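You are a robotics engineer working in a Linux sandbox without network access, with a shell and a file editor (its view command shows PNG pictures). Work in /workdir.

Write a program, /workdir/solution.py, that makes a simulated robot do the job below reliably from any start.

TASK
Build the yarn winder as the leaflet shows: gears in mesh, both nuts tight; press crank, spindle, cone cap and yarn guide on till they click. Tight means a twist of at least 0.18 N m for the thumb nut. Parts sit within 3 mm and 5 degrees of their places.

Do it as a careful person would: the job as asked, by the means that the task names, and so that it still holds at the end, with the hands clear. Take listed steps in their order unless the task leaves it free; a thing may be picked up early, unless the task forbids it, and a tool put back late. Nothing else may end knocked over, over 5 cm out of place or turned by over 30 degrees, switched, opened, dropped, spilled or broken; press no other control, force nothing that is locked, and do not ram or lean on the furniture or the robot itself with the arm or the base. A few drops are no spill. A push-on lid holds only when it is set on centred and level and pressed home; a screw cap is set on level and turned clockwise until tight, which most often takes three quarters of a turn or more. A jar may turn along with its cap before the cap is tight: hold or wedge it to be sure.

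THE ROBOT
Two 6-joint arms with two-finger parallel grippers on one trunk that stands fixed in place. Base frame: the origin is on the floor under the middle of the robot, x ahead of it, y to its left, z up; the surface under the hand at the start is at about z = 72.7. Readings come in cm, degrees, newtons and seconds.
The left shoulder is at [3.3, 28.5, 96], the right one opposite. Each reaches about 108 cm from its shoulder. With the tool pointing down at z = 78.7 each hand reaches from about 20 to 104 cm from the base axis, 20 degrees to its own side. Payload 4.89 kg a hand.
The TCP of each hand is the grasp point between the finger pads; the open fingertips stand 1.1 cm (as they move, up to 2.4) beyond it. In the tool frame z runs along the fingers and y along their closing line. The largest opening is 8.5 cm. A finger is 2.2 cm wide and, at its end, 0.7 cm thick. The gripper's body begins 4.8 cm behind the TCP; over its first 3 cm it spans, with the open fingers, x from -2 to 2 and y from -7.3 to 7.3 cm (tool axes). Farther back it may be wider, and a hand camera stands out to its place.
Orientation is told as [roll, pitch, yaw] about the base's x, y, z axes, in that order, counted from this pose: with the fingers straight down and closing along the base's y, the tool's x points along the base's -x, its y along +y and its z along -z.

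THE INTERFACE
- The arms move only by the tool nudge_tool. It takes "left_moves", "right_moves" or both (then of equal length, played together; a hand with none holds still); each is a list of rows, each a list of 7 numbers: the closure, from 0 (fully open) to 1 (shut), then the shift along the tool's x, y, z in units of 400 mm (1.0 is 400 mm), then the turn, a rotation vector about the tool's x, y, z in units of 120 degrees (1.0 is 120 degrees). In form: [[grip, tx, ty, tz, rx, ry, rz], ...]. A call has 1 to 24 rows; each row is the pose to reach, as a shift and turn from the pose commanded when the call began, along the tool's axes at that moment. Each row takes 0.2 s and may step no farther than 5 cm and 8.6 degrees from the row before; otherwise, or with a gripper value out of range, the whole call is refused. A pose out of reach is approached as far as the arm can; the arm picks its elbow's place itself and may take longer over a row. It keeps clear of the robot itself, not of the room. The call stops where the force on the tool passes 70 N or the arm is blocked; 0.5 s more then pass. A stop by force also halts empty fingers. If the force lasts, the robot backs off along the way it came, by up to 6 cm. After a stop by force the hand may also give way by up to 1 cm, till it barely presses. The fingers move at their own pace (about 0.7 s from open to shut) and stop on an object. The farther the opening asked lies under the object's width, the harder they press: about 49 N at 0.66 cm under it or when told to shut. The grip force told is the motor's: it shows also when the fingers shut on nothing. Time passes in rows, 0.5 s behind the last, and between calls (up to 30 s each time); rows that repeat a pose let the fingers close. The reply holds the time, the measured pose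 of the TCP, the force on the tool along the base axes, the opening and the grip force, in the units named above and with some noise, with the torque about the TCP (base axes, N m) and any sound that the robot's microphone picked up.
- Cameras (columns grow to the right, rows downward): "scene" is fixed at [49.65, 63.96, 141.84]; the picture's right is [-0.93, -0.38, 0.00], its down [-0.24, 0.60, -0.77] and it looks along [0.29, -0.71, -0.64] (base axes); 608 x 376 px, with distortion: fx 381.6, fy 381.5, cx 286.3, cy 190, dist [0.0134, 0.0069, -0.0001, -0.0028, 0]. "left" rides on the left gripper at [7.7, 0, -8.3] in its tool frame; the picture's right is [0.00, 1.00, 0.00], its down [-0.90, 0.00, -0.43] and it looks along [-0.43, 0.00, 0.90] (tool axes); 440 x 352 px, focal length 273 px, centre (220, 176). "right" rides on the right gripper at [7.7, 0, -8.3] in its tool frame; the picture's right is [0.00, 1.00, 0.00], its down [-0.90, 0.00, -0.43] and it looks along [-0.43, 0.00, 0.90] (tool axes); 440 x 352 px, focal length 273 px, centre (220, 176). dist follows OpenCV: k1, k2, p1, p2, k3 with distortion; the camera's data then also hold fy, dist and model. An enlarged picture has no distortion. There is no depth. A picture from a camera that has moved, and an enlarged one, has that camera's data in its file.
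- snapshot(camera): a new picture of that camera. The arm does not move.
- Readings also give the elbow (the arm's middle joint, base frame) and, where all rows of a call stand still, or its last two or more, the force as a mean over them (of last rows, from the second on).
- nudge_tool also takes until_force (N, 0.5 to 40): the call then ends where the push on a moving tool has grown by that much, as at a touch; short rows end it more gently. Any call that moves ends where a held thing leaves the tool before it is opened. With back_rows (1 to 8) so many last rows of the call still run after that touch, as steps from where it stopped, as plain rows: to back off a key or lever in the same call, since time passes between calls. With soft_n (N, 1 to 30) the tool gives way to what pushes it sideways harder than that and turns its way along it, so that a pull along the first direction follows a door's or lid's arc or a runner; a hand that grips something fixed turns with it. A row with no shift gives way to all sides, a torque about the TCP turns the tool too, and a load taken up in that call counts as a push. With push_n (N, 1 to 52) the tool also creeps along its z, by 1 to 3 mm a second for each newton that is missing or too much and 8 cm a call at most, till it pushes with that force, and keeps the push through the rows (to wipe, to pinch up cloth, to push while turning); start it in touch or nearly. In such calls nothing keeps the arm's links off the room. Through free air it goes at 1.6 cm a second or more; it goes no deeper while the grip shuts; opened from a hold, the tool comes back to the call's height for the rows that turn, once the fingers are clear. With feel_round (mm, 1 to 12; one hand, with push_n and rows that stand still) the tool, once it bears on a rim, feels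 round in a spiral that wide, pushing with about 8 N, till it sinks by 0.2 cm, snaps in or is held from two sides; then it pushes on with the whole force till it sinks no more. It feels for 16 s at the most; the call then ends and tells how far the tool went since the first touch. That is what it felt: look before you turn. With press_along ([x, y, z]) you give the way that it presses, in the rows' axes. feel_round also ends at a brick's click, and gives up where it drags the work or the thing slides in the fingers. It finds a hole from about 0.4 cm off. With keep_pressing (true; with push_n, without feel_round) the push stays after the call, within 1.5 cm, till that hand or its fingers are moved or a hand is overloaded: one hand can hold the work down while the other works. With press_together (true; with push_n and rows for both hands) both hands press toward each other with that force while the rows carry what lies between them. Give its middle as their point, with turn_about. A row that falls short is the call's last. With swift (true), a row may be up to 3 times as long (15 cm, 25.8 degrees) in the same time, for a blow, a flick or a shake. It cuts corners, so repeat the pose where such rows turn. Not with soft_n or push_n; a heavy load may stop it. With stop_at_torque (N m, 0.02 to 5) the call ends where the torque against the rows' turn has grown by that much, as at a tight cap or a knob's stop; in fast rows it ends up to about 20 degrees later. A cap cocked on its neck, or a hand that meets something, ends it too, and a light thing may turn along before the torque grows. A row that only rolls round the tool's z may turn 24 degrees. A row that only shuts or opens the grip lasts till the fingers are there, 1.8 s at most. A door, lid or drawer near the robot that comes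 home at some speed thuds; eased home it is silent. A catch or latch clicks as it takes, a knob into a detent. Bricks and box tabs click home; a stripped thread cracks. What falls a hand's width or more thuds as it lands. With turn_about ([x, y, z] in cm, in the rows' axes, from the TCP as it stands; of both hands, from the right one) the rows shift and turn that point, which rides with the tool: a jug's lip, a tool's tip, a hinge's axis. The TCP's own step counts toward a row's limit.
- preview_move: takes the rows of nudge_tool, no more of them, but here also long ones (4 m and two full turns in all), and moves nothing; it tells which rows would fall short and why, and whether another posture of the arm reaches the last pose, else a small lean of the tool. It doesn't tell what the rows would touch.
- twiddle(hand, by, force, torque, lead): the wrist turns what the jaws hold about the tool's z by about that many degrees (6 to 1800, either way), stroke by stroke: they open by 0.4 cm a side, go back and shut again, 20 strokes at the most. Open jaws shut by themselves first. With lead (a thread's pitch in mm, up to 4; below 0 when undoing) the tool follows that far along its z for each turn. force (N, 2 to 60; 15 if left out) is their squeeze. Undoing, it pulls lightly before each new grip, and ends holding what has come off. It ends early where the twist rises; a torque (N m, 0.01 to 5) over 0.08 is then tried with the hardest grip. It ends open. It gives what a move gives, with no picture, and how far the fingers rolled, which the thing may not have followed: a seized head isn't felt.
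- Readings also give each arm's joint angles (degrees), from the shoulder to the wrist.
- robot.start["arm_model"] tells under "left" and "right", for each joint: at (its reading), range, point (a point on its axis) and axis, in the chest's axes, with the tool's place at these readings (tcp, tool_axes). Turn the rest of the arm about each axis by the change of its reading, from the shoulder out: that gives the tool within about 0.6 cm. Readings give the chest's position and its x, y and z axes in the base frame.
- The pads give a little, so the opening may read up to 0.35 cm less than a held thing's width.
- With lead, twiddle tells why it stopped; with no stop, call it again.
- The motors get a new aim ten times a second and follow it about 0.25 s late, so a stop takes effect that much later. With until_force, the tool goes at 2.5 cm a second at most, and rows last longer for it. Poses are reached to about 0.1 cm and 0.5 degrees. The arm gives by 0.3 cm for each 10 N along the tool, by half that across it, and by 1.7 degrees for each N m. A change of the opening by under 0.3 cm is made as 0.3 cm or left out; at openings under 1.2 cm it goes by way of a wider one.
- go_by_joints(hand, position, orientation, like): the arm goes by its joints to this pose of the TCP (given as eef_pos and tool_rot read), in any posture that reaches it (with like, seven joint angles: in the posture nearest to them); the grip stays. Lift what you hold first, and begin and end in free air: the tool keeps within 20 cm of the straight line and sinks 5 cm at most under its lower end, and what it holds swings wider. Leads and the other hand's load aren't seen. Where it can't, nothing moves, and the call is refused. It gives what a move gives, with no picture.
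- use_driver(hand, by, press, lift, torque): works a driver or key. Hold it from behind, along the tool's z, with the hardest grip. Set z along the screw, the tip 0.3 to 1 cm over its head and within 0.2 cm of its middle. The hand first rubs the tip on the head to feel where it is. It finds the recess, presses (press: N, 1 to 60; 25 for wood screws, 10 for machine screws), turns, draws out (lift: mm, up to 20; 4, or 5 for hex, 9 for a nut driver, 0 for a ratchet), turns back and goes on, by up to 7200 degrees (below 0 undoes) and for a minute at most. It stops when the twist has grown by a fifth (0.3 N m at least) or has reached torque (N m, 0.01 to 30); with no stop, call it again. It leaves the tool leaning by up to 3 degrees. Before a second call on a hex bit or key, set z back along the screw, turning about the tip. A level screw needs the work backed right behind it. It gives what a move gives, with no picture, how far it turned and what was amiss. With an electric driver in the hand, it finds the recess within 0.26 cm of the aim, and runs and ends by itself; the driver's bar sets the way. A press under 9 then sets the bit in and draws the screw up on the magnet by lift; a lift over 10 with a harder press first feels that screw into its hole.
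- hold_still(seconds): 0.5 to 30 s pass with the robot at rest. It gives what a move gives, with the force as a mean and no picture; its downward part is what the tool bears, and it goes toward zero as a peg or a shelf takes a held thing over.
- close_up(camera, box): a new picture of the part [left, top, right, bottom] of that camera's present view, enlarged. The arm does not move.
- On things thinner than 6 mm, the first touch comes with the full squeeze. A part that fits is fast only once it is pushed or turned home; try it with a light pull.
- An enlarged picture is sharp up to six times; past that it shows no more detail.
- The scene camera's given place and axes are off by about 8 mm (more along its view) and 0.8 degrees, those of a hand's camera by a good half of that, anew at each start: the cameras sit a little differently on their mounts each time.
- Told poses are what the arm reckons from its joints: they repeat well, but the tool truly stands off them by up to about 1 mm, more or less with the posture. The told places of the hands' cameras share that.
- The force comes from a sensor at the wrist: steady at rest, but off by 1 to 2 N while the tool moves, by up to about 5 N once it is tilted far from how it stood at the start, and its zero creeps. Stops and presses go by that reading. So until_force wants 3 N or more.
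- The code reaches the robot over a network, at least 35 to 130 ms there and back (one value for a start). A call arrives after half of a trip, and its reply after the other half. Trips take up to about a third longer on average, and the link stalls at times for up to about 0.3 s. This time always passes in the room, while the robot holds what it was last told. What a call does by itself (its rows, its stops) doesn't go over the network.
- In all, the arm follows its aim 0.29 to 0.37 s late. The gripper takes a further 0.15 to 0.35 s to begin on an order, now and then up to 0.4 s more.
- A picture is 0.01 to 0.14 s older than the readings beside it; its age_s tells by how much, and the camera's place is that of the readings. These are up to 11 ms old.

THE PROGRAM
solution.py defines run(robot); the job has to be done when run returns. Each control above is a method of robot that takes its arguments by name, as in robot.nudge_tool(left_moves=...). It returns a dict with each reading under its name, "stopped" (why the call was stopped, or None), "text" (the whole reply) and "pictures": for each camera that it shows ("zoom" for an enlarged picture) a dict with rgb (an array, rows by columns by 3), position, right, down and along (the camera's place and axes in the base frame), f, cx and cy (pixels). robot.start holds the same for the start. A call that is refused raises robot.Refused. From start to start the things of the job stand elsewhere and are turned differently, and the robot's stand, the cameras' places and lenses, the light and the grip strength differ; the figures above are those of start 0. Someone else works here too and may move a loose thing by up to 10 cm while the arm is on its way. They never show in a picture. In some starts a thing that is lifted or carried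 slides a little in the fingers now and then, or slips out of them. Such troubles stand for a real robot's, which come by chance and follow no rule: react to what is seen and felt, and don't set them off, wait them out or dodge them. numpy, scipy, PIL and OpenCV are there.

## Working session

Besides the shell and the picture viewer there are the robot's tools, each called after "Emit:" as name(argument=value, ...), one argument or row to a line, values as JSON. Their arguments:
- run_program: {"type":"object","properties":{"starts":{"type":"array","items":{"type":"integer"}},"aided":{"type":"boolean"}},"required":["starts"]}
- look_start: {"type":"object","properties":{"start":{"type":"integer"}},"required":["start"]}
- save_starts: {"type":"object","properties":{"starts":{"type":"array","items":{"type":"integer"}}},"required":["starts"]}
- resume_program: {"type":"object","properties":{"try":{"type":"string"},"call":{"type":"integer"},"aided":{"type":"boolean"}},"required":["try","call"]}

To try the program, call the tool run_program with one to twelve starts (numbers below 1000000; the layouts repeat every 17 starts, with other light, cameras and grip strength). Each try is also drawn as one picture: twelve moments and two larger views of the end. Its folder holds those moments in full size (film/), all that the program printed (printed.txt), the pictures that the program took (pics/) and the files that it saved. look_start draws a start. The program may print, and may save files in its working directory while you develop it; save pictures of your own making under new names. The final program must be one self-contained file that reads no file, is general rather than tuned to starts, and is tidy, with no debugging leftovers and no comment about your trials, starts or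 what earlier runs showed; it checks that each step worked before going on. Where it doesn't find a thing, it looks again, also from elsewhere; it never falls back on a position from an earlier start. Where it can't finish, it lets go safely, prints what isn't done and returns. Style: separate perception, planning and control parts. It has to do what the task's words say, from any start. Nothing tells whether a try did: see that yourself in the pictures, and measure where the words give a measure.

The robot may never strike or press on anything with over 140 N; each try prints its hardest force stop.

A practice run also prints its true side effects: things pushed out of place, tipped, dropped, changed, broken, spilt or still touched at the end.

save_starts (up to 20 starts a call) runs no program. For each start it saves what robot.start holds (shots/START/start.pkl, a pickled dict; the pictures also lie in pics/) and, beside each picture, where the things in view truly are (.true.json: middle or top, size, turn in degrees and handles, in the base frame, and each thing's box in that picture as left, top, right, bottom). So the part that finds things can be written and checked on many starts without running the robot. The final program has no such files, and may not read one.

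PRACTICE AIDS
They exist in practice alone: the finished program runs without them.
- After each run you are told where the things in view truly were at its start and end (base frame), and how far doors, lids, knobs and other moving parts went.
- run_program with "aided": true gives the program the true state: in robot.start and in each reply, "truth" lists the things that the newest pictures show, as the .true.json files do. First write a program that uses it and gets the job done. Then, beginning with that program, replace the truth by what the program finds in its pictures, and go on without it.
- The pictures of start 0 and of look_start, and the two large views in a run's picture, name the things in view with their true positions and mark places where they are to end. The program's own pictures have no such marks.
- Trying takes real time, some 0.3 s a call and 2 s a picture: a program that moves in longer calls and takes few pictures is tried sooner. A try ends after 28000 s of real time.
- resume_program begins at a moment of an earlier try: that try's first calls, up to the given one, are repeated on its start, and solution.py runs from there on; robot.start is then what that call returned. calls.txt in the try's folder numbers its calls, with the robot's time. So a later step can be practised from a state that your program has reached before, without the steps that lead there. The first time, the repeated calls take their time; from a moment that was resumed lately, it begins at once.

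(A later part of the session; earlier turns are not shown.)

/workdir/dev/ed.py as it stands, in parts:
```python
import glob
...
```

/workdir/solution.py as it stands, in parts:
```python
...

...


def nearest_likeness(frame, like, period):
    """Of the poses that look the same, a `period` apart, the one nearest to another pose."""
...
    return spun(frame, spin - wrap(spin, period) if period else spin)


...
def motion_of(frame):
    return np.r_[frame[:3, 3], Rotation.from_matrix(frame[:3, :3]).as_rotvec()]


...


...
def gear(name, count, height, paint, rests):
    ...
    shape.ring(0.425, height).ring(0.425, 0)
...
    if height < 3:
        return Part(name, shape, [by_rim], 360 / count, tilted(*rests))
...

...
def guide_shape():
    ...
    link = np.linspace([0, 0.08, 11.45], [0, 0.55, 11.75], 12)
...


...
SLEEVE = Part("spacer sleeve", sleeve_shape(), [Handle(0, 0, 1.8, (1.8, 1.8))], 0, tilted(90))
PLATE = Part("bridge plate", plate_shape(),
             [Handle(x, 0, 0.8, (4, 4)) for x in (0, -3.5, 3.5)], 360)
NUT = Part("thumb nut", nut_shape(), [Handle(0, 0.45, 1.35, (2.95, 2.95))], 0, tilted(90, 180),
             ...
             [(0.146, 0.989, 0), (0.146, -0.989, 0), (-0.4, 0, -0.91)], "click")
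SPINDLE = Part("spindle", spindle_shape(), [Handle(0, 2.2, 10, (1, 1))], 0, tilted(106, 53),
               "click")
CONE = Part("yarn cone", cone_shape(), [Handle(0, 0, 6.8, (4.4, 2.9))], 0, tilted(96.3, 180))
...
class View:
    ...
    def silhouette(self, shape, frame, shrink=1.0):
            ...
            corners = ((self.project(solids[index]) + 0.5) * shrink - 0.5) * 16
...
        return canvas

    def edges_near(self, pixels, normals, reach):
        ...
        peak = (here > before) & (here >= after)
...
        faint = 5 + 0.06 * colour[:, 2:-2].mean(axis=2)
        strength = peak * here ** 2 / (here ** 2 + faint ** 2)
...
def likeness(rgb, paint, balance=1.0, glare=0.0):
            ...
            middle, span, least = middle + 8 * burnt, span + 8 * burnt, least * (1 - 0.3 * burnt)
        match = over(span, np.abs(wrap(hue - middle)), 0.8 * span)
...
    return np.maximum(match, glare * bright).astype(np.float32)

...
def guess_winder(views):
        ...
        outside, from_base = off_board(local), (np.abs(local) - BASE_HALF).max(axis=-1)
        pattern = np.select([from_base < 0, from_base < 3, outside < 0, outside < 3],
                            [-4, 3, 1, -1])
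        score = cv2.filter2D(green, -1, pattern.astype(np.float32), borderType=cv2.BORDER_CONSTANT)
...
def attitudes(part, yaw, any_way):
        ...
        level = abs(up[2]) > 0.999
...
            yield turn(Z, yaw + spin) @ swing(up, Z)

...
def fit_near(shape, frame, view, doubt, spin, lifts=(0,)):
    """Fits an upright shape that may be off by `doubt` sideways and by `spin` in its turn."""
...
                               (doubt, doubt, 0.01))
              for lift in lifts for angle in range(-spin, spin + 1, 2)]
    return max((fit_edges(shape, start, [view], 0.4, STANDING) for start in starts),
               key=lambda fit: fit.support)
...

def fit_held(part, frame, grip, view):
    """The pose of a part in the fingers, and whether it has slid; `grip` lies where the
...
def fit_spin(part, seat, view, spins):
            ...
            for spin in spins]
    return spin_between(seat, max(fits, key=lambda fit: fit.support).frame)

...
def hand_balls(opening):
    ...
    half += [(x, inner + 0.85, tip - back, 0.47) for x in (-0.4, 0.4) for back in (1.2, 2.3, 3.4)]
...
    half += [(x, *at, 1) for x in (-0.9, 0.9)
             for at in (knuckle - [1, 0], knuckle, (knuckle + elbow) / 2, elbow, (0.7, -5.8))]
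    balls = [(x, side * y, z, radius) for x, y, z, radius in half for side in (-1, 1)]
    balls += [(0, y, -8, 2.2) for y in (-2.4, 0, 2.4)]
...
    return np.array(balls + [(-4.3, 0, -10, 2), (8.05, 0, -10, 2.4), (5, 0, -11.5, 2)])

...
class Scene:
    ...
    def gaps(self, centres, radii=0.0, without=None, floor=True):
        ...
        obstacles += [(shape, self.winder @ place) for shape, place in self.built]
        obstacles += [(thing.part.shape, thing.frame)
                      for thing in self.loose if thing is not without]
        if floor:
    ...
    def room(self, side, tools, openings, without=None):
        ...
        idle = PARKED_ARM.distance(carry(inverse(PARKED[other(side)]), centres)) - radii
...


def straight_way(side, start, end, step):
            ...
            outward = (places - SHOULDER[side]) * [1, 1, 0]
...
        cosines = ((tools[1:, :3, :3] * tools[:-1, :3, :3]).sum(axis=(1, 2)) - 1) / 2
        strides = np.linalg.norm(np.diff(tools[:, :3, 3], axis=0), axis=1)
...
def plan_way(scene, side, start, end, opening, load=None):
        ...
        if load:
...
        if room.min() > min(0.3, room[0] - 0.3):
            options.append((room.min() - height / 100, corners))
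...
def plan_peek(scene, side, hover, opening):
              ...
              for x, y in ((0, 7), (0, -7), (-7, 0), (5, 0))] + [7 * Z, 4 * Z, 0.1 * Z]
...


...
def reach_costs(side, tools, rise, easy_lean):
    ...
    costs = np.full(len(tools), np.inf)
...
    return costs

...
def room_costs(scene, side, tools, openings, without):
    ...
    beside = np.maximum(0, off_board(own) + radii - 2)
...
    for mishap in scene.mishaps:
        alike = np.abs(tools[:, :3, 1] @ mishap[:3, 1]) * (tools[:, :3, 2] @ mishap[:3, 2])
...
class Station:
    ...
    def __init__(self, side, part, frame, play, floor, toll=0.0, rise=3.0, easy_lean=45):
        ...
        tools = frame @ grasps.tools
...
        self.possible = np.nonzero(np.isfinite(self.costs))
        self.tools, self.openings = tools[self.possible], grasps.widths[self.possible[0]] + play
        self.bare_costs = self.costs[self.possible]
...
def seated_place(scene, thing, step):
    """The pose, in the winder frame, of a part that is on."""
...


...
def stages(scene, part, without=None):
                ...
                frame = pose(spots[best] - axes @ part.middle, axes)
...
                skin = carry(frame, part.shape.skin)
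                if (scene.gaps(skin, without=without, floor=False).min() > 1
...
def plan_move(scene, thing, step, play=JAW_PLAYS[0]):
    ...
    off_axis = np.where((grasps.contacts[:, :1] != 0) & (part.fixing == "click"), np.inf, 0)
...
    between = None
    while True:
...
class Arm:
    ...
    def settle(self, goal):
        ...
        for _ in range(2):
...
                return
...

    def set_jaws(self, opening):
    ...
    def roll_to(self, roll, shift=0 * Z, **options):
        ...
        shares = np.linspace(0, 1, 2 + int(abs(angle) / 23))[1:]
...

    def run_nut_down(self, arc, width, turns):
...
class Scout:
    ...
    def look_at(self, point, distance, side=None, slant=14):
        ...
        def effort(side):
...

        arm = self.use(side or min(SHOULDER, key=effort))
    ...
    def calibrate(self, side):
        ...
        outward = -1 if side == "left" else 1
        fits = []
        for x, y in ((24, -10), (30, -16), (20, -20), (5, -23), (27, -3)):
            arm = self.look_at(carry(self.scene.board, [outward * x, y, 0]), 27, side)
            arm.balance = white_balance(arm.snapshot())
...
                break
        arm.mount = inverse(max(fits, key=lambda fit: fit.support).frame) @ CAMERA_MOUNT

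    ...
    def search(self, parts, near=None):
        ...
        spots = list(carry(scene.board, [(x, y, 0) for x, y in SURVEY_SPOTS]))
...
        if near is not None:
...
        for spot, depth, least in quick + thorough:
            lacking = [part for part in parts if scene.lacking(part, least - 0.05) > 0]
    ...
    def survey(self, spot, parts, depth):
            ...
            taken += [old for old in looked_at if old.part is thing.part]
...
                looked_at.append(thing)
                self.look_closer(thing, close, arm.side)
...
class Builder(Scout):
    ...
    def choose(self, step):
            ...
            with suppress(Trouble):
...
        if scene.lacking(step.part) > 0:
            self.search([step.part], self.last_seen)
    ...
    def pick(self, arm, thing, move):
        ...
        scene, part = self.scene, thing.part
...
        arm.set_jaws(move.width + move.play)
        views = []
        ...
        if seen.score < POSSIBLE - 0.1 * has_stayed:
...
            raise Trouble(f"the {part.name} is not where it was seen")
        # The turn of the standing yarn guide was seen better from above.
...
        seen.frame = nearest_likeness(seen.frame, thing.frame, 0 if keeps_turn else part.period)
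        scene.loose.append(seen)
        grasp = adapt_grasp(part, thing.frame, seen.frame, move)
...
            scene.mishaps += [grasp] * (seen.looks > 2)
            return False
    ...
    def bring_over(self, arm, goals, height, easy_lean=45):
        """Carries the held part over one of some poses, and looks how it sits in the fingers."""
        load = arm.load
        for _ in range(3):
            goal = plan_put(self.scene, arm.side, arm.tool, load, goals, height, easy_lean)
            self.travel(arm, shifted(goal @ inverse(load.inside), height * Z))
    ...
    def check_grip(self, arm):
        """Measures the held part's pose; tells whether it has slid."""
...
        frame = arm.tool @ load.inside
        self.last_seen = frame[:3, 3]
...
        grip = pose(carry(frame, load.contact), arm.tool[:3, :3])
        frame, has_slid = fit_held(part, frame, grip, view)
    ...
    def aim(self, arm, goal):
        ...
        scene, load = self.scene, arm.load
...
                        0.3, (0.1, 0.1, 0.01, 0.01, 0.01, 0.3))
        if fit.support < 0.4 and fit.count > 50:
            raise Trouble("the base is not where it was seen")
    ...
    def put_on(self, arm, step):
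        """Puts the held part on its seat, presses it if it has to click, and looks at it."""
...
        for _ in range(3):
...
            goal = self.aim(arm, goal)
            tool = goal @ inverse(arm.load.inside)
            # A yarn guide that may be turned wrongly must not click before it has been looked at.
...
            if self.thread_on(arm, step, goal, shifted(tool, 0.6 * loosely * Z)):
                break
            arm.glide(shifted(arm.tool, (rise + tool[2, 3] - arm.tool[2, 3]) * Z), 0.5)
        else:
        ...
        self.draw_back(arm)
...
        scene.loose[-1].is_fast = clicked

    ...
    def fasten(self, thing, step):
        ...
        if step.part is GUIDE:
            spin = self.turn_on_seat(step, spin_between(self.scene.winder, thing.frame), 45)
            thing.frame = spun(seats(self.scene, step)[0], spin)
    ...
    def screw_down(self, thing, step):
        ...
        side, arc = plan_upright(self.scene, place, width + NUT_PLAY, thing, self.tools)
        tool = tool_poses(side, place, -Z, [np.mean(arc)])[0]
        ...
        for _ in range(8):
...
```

```bash
cd /workdir && cp -r src /tmp/src_before_tidy && awk 'length>100' src/*.py | wc -l && cat > /tmp/e.py <<'EOF'
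exec(open('dev/ed.py').read())
rep('15','''    by_rim, by_hub = Handle(0, 0, 1.2, (2 * tip, 2 * tip)), Handle(0, 1.2, height - 0.15, (2.2, 2.2))
''','''    by_rim = Handle(0, 0, 1.2, (2 * tip, 2 * tip))
    by_hub = Handle(0, 1.2, height - 0.15, (2.2, 2.2))
''')
rep('15','''    return guide_post_shape().wire(hook, 0.15).wire(link, 0.15).prism((0, 0), 11.3, 13.5, (0.2, 1.2))
''','''    shape = guide_post_shape().wire(hook, 0.15).wire(link, 0.15)
    return shape.prism((0, 0), 11.3, 13.5, (0.2, 1.2))
''')
rep('15','''plate_shape(), [Handle(x, 0, 0.8''','''plate_shape(),
             [Handle(x, 0, 0.8''')
rep('15','''(1, 1))], 0, tilted(106, 53), "click")''','''(1, 1))], 0, tilted(106, 53),
               "click")''')
rep('20','''            cv2.fillConvexPoly(canvas, cv2.convexHull(corners.astype(np.int32)), int(index) + 1, shift=4)
''','''            hull = cv2.convexHull(corners.astype(np.int32))
            cv2.fillConvexPoly(canvas, hull, int(index) + 1, shift=4)
''')
rep('20','''        place = offsets[2:-2] + 0.5 * (before - after) / np.minimum(before - 2 * here + after, -1e-6)
''','''        curvature = np.minimum(before - 2 * here + after, -1e-6)
        place = offsets[2:-2] + 0.5 * (before - after) / curvature
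''')
rep('30','''        match = over(span, np.abs(wrap(hue - middle)), 0.8 * span) * over(saturation, least, least / 2)
''','''        match = over(span, np.abs(wrap(hue - middle)), 0.8 * span)
        match *= over(saturation, least, least / 2)
''')
rep('30','''outside < 3], [-4, 3, 1, -1])''','''outside < 3],
                            [-4, 3, 1, -1])''')
rep('30','''        for spin in np.arange(0, 1 if level and is_round else 360, min(step, 10) if level else step):
''','''        spins = np.arange(0, 360, min(step, 10) if level else step)
        for spin in [0] if level and is_round else spins:
''')
rep('30','''    starts = [shifted(spun(frame, angle), lift * Z) for lift in lifts for angle in range(-spin, spin + 1, 2)]
    starts = [slide_into_place(shape, start, [view], doubt, (doubt, doubt, 0.01)) for start in starts]
''','''    starts = [slide_into_place(shape, shifted(spun(frame, angle), lift * Z), [view], doubt,
                               (doubt, doubt, 0.01))
              for lift in lifts for angle in range(-spin, spin + 1, 2)]
''')
rep('40','''    knuckle, elbow = np.array([inner + 2, tip - 4.8]), np.array([5.6 + 0.7 * wide, -6.5 - 2.1 * wide])
''','''    knuckle = np.array([inner + 2, tip - 4.8])
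    elbow = np.array([5.6 + 0.7 * wide, -6.5 - 2.1 * wide])
''')
rep('40','''    balls += [(0, y, -8, 2.2) for y in (-2.4, 0, 2.4)] + [(0, 0, z, 4.4) for z in range(-29, -12, 4)]
''','''    balls += [(0, y, -8, 2.2) for y in (-2.4, 0, 2.4)]
    balls += [(0, 0, z, 4.4) for z in range(-29, -12, 4)]
''')
rep('40','''thing.frame) for thing in self.loose if thing is not without]''','''thing.frame)
                      for thing in self.loose if thing is not without]''')
rep('40','''        return gaps[:, :FINGER_BALLS].min(axis=1), np.minimum(gaps, idle)[:, FINGER_BALLS:].min(axis=1)
''','''        fingers, rest = gaps[:, :FINGER_BALLS], np.minimum(gaps, idle)[:, FINGER_BALLS:]
        return fingers.min(axis=1), rest.min(axis=1)
''')
rep('40','''            places = places - short * unit(outward) * np.sign(np.linalg.norm(outward, axis=1) - 55)[:, None]
''','''            is_far = np.linalg.norm(outward, axis=1, keepdims=True) > 55
            places = places + np.where(is_far, -short, short) * unit(outward)
''')
rep('40','''            skin = carry(load.inside, load.part.shape.skin)
            room = np.minimum(room, scene.gaps(np.array([carry(tool, skin) for tool in tools])).min(axis=1))
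''','''            skins = np.array([carry(tool @ load.inside, load.part.shape.skin) for tool in tools])
            room = np.minimum(room, scene.gaps(skins).min(axis=1))
''')
rep('40','''    return first_free(scene, side, [shifted(hover, shift) for shift in shifts if shift[2] > 0], opening)
''','''    tools = [shifted(hover, shift) for shift in shifts if shift[2] > 0]
    return first_free(scene, side, tools, opening)
''')
rep('40','''    costs[some] = (lean[some] / easy_lean) ** 2 + 0.8 / spare + (roll / 170) ** 4 + np.abs(roll) / 600
''','''    costs[some] = (lean[some] / easy_lean) ** 2 + 0.8 / spare + (roll / 170) ** 4 + abs(roll) / 600
''')
rep('40','''    costs += 0.15 * (beside * np.clip(np.minimum(beside + 2, 7) + radii - own[..., 2], 0, 3)).max(axis=1)
''','''    lowness = np.clip(np.minimum(beside + 2, 7) + radii - own[..., 2], 0, 3)
    costs += 0.15 * (beside * lowness).max(axis=1)
''')
rep('40','''        self.costs = grasps.costs / 2
        self.costs += reach_costs(side, tools.reshape(-1, 4, 4), rise, easy_lean).reshape(len(tools), -1)
''','''        reach = reach_costs(side, tools.reshape(-1, 4, 4), rise, easy_lean)
        self.costs = grasps.costs / 2 + reach.reshape(len(tools), -1)
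''')
rep('40','''    return spun(pose([step.x, 0, step.height]), bearing((inverse(scene.winder) @ thing.frame)[:3, 0]))
''','''    return spun(pose([step.x, 0, step.height]), spin_between(scene.winder, thing.frame))
''')
rep('00','''def nearest_likeness(frame, like, period):
    """Of the poses that look the same, a `period` apart, the one nearest to another pose."""
    between = inverse(frame) @ like
    spin = np.degrees(np.arctan2(between[1, 0] - between[0, 1], between[0, 0] + between[1, 1]))
''','''def spin_between(start, end):
    """By how much a pose has to turn about its own z to come nearest to another."""
    between = inverse(start) @ end
    return bearing([between[0, 0] + between[1, 1], between[1, 0] - between[0, 1]])


def nearest_likeness(frame, like, period):
    """Of the poses that look the same, a `period` apart, the one nearest to another pose."""
    spin = spin_between(frame, like)
''')
rep('30','''bearing((inverse(seat) @ max(fits, key=lambda fit: fit.support).frame)[:3, 0])''','''spin_between(seat, max(fits, key=lambda fit: fit.support).frame)''')
rep('60','''        goal = spun(goal, bearing((inverse(goal) @ held)[:3, 0]))
        scene.loose.append(self.check_seat(arm, step, goal))
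''','''        scene.loose.append(self.check_seat(arm, step, spun(goal, spin_between(goal, held))))
''')
rep('40','''                frame[2, 3] = scene.board[2, 3] - (part.shape.corners @ axes[2]).min() + 0.3 * (up is not Z)
''','''                depth = 0.3 * (up is not Z) - (part.shape.corners @ axes[2]).min()
                frame[2, 3] = scene.board[2, 3] + depth
''')
rep('40','''    ends = [Station(side, part, seat, play, board, toll + off_axis, step.travel + 2.5, easy_seat_lean(part))
            for side in SHOULDER for seat, toll in ways_to_sit(scene, step)[:1 if part.round else None]]
''','''    ways, rise = ways_to_sit(scene, step)[:1 if part.round else None], step.travel + 2.5
    ends = [Station(side, part, seat, play, board, toll + off_axis, rise, easy_seat_lean(part))
            for side in SHOULDER for seat, toll in ways]
''')
rep('50','''        return self.play([shifted(spun(self.tool, share * angle), share * shift) for share in shares],
                         **options)
''','''        way = [shifted(spun(self.tool, share * angle), share * shift) for share in shares]
        return self.play(way, **options)
''')
rep('60','''            return length(point - SHOULDER[side]) + 0.2 * length(point - self.arms[side].tool[:3, 3])
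''','''            return length(point - SHOULDER[side]) + 0.2 * length(point - self.tools[side][:3, 3])
''')
rep('60','''            pads = [[0.4, sign * (arm.opening / 2 + 0.4), fingertip(arm.opening) - 1.2] for sign in (-1, 1)]
            trials.append(fit_pads(arm.opening, arm.tool, [arm.close_up(pad, 6) for pad in carry(arm.tool, pads)]))
            if trials[-1].support > 0.7:
                break
        arm.mount = inverse(max(trials,''','''            pad = np.array([0.4, arm.opening / 2 + 0.4, fingertip(arm.opening) - 1.2])
            views = [arm.close_up(carry(arm.tool, pad * [1, sign, 1]), 6) for sign in (-1, 1)]
            fits.append(fit_pads(arm.opening, arm.tool, views))
            if fits[-1].support > 0.7:
                break
        arm.mount = inverse(max(fits,''')
rep('60','        trials = []\n','        fits = []\n')
cut('60','        rounds = [(spot, 3, SURE)','        for spot, depth, least','''        quick = [(spot, 3, SURE) for spot in spots[:4]]
        thorough = [(spot, 8, LIKELY) for spot in spots[4:] + spots[:4]]
        if near is not None:
            quick.sort(key=lambda entry: length(entry[0] - near))
            quick.insert(0, (np.r_[near[:2], scene.board[2, 3]], 4, LIKELY))
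''')
rep('60','least in rounds:','least in quick + thorough:')
rep('60','''            if scene.lacking(thing.part, SURE) > 0 and all(length(old.middle - thing.middle) > 1.5 for old in taken):
''','''            is_new = all(length(old.middle - thing.middle) > 1.5 for old in taken)
            if is_new and scene.lacking(thing.part, SURE) > 0:
''')
rep('60','''                scene.note(self.check_seat(self.look_at(seat[:3, 3], 26, slant=26), step, seat, LIKELY))
''','''                arm = self.look_at(seat[:3, 3], 26, slant=26)
                scene.note(self.check_seat(arm, step, seat, LIKELY))
''')
rep('60','''        keeps_turn = part is GUIDE and seen.frame[2, 2] > 0.99 and abs(seen.frame[:, 0] @ thing.frame[:, 0]) > 0.8
''','''        keeps_turn = (part is GUIDE and seen.frame[2, 2] > 0.99
                      and abs(seen.frame[:, 0] @ thing.frame[:, 0]) > 0.8)
''')
rep('60','''        change = motion_of(inverse(thing.frame @ move.tool) @ grasp)
        if length(change[:3]) > 1.2 or length(change[3:]) > np.radians(8) or not has_room(scene, move, grasp, seen):
''','''        if not (is_near(grasp, planned, 1.2, 8) and has_room(scene, move, grasp, seen)):
''')
rep('60','''        hover = thing.frame @ move.tool @ pose(-HOVER * Z)
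''','''        planned = thing.frame @ move.tool
        hover = planned @ pose(-HOVER * Z)
''')
rep('60','scene.mishaps.append(thing.frame @ move.tool)','scene.mishaps.append(planned)')
rep('00','''    return np.r_[frame[:3, 3], Rotation.from_matrix(frame[:3, :3]).as_rotvec()]
''','''    return np.r_[frame[:3, 3], Rotation.from_matrix(frame[:3, :3]).as_rotvec()]


def is_near(frame, goal, distance, angle):
    miss = motion_of(inverse(frame) @ goal)
    return length(miss[:3]) < distance and length(miss[3:]) < np.radians(angle)
''')
rep('50','''            miss = motion_of(inverse(self.tool) @ goal)
            if length(miss[:3]) < 0.07 and length(miss[3:]) < np.radians(0.7):
                return
            self.play([self.tool @ small_motion(miss / 2)])
''','''            if is_near(self.tool, goal, 0.07, 0.7):
                return
            self.play([self.tool @ small_motion(motion_of(inverse(self.tool) @ goal) / 2)])
''')
rep('60','''        view = arm.close_up(carry(frame, load.part.middle), 1.1 * load.part.size + 1.5, self.screens())
''','''        view = arm.close_up(carry(frame, part.middle), 1.1 * part.size + 1.5, self.screens())
''')
rep('60','''        load = arm.load
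        frame = arm.tool @ load.inside
''','''        load, part = arm.load, arm.load.part
        frame = arm.tool @ load.inside
''')
rep('60','fit_held(load.part,','fit_held(part,')
rep('60','''        view = arm.close_up(goal[:3, 3], 24, [(load.part.shape, arm.tool @ load.inside)] if load else [])
        fit = fit_edges(Group(scene.built), scene.winder, [view], 0.3, (0.1, 0.1, 0.01, 0.01, 0.01, 0.3))
''','''        screens = [(load.part.shape, arm.tool @ load.inside)] if load else []
        fit = fit_edges(Group(scene.built), scene.winder, [arm.close_up(goal[:3, 3], 24, screens)],
                        0.3, (0.1, 0.1, 0.01, 0.01, 0.01, 0.3))
''')
rep('60','''        scene, part = self.scene, step.part
        for _ in range(3):
            goal = self.bring_over(arm, ways_to_sit(scene, step), step.travel + 2, 1.2 * easy_seat_lean(part))
''','''        scene, part, rise = self.scene, step.part, step.travel + 2
        for _ in range(3):
            goal = self.bring_over(arm, ways_to_sit(scene, step), rise, 1.2 * easy_seat_lean(part))
''')
rep('60','''            loosely = part is GUIDE and not (self.goes_smoothly and goal[:3, 0] @ scene.winder[:3, 0] > 0.99)
''','''            is_square = self.goes_smoothly and abs(spin_between(scene.winder, goal)) < 8
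            loosely = part is GUIDE and not is_square
''')
rep('60','(step.travel + 2 + tool[2, 3] - arm.tool[2, 3])','(rise + tool[2, 3] - arm.tool[2, 3])')
rep('60','bearing(seated_place(self.scene, thing, step)[:3, 0]), 45)','spin_between(self.scene.winder, thing.frame), 45)')
rep('60','''        arm = self.reach_down(side, tool_poses(side, place, -Z, [np.mean(arc)])[0], width + NUT_PLAY)
''','''        tool = tool_poses(side, place, -Z, [np.mean(arc)])[0]
        arm = self.reach_down(side, tool, width + NUT_PLAY)
''')
EOF
python /tmp/e.py && awk 'length>100 {print FILENAME":"FNR}' src/*.py; cat src/*.py > solution.py && python -c "import solution" && python dev/plantest.py 0 3 | tail; for f in src/*.py; do tail -c 3 $f | xxd -p; done
```

```text
41
0 [76.028 -6.798 73.6  ]
  crank         [-23.  -8.] 90 l 1>1 tip2.65 h5 | l 45>45 tip2.54 h7 | r 0>0 tip0.40 h13 32s
3 [78.775 23.303 74.8  ]
  crank         [-39.  -3.] 94 l 5>11 tip0.90 h10 | l 45>45 tip2.54 h7 | l 0>0 tip0.40 h13 20s
  cone cap      [44. -4.] 174 l 35>60 tip0.68 h6 | l 59>29 tip0.27 h22 10sbash: xxd: command not found
bash: xxd: command not found
bash: xxd: command not found
bash: xxd: command not found
bash: xxd: command not found
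bash: xxd: command not found
bash: xxd: command not found
bash: xxd: command not found
```

```bash
cd /workdir && python - <<'EOF'
import re
s=open('solution.py').read()
print(len(s.splitlines()), 'triple blanks',len(re.findall(r'\n\n\n\n',s)), [w for w in ('truth','pickle','open(','DROP','trial') if w in s])
for m in re.finditer(r'(\n*)# -{20,}\n# (.*)\n# -',s):print(len(m.group(1))-1,m.group(2))
EOF
cp solution.py /tmp/v1.py
```

```text
2322 triple blanks 0 []
1 Geometry
2 The arms' build
2 Shapes
2 The kit
2 Perception: pictures and edge fitting
2 Perception: colours and search
2 Planning: room for the hand, and ways through it
2 Planning: grasps, and where to set a part down to take it anew
2 Control: one arm
2 Control: moving about and looking
2 Control: the steps of the leaflet
```

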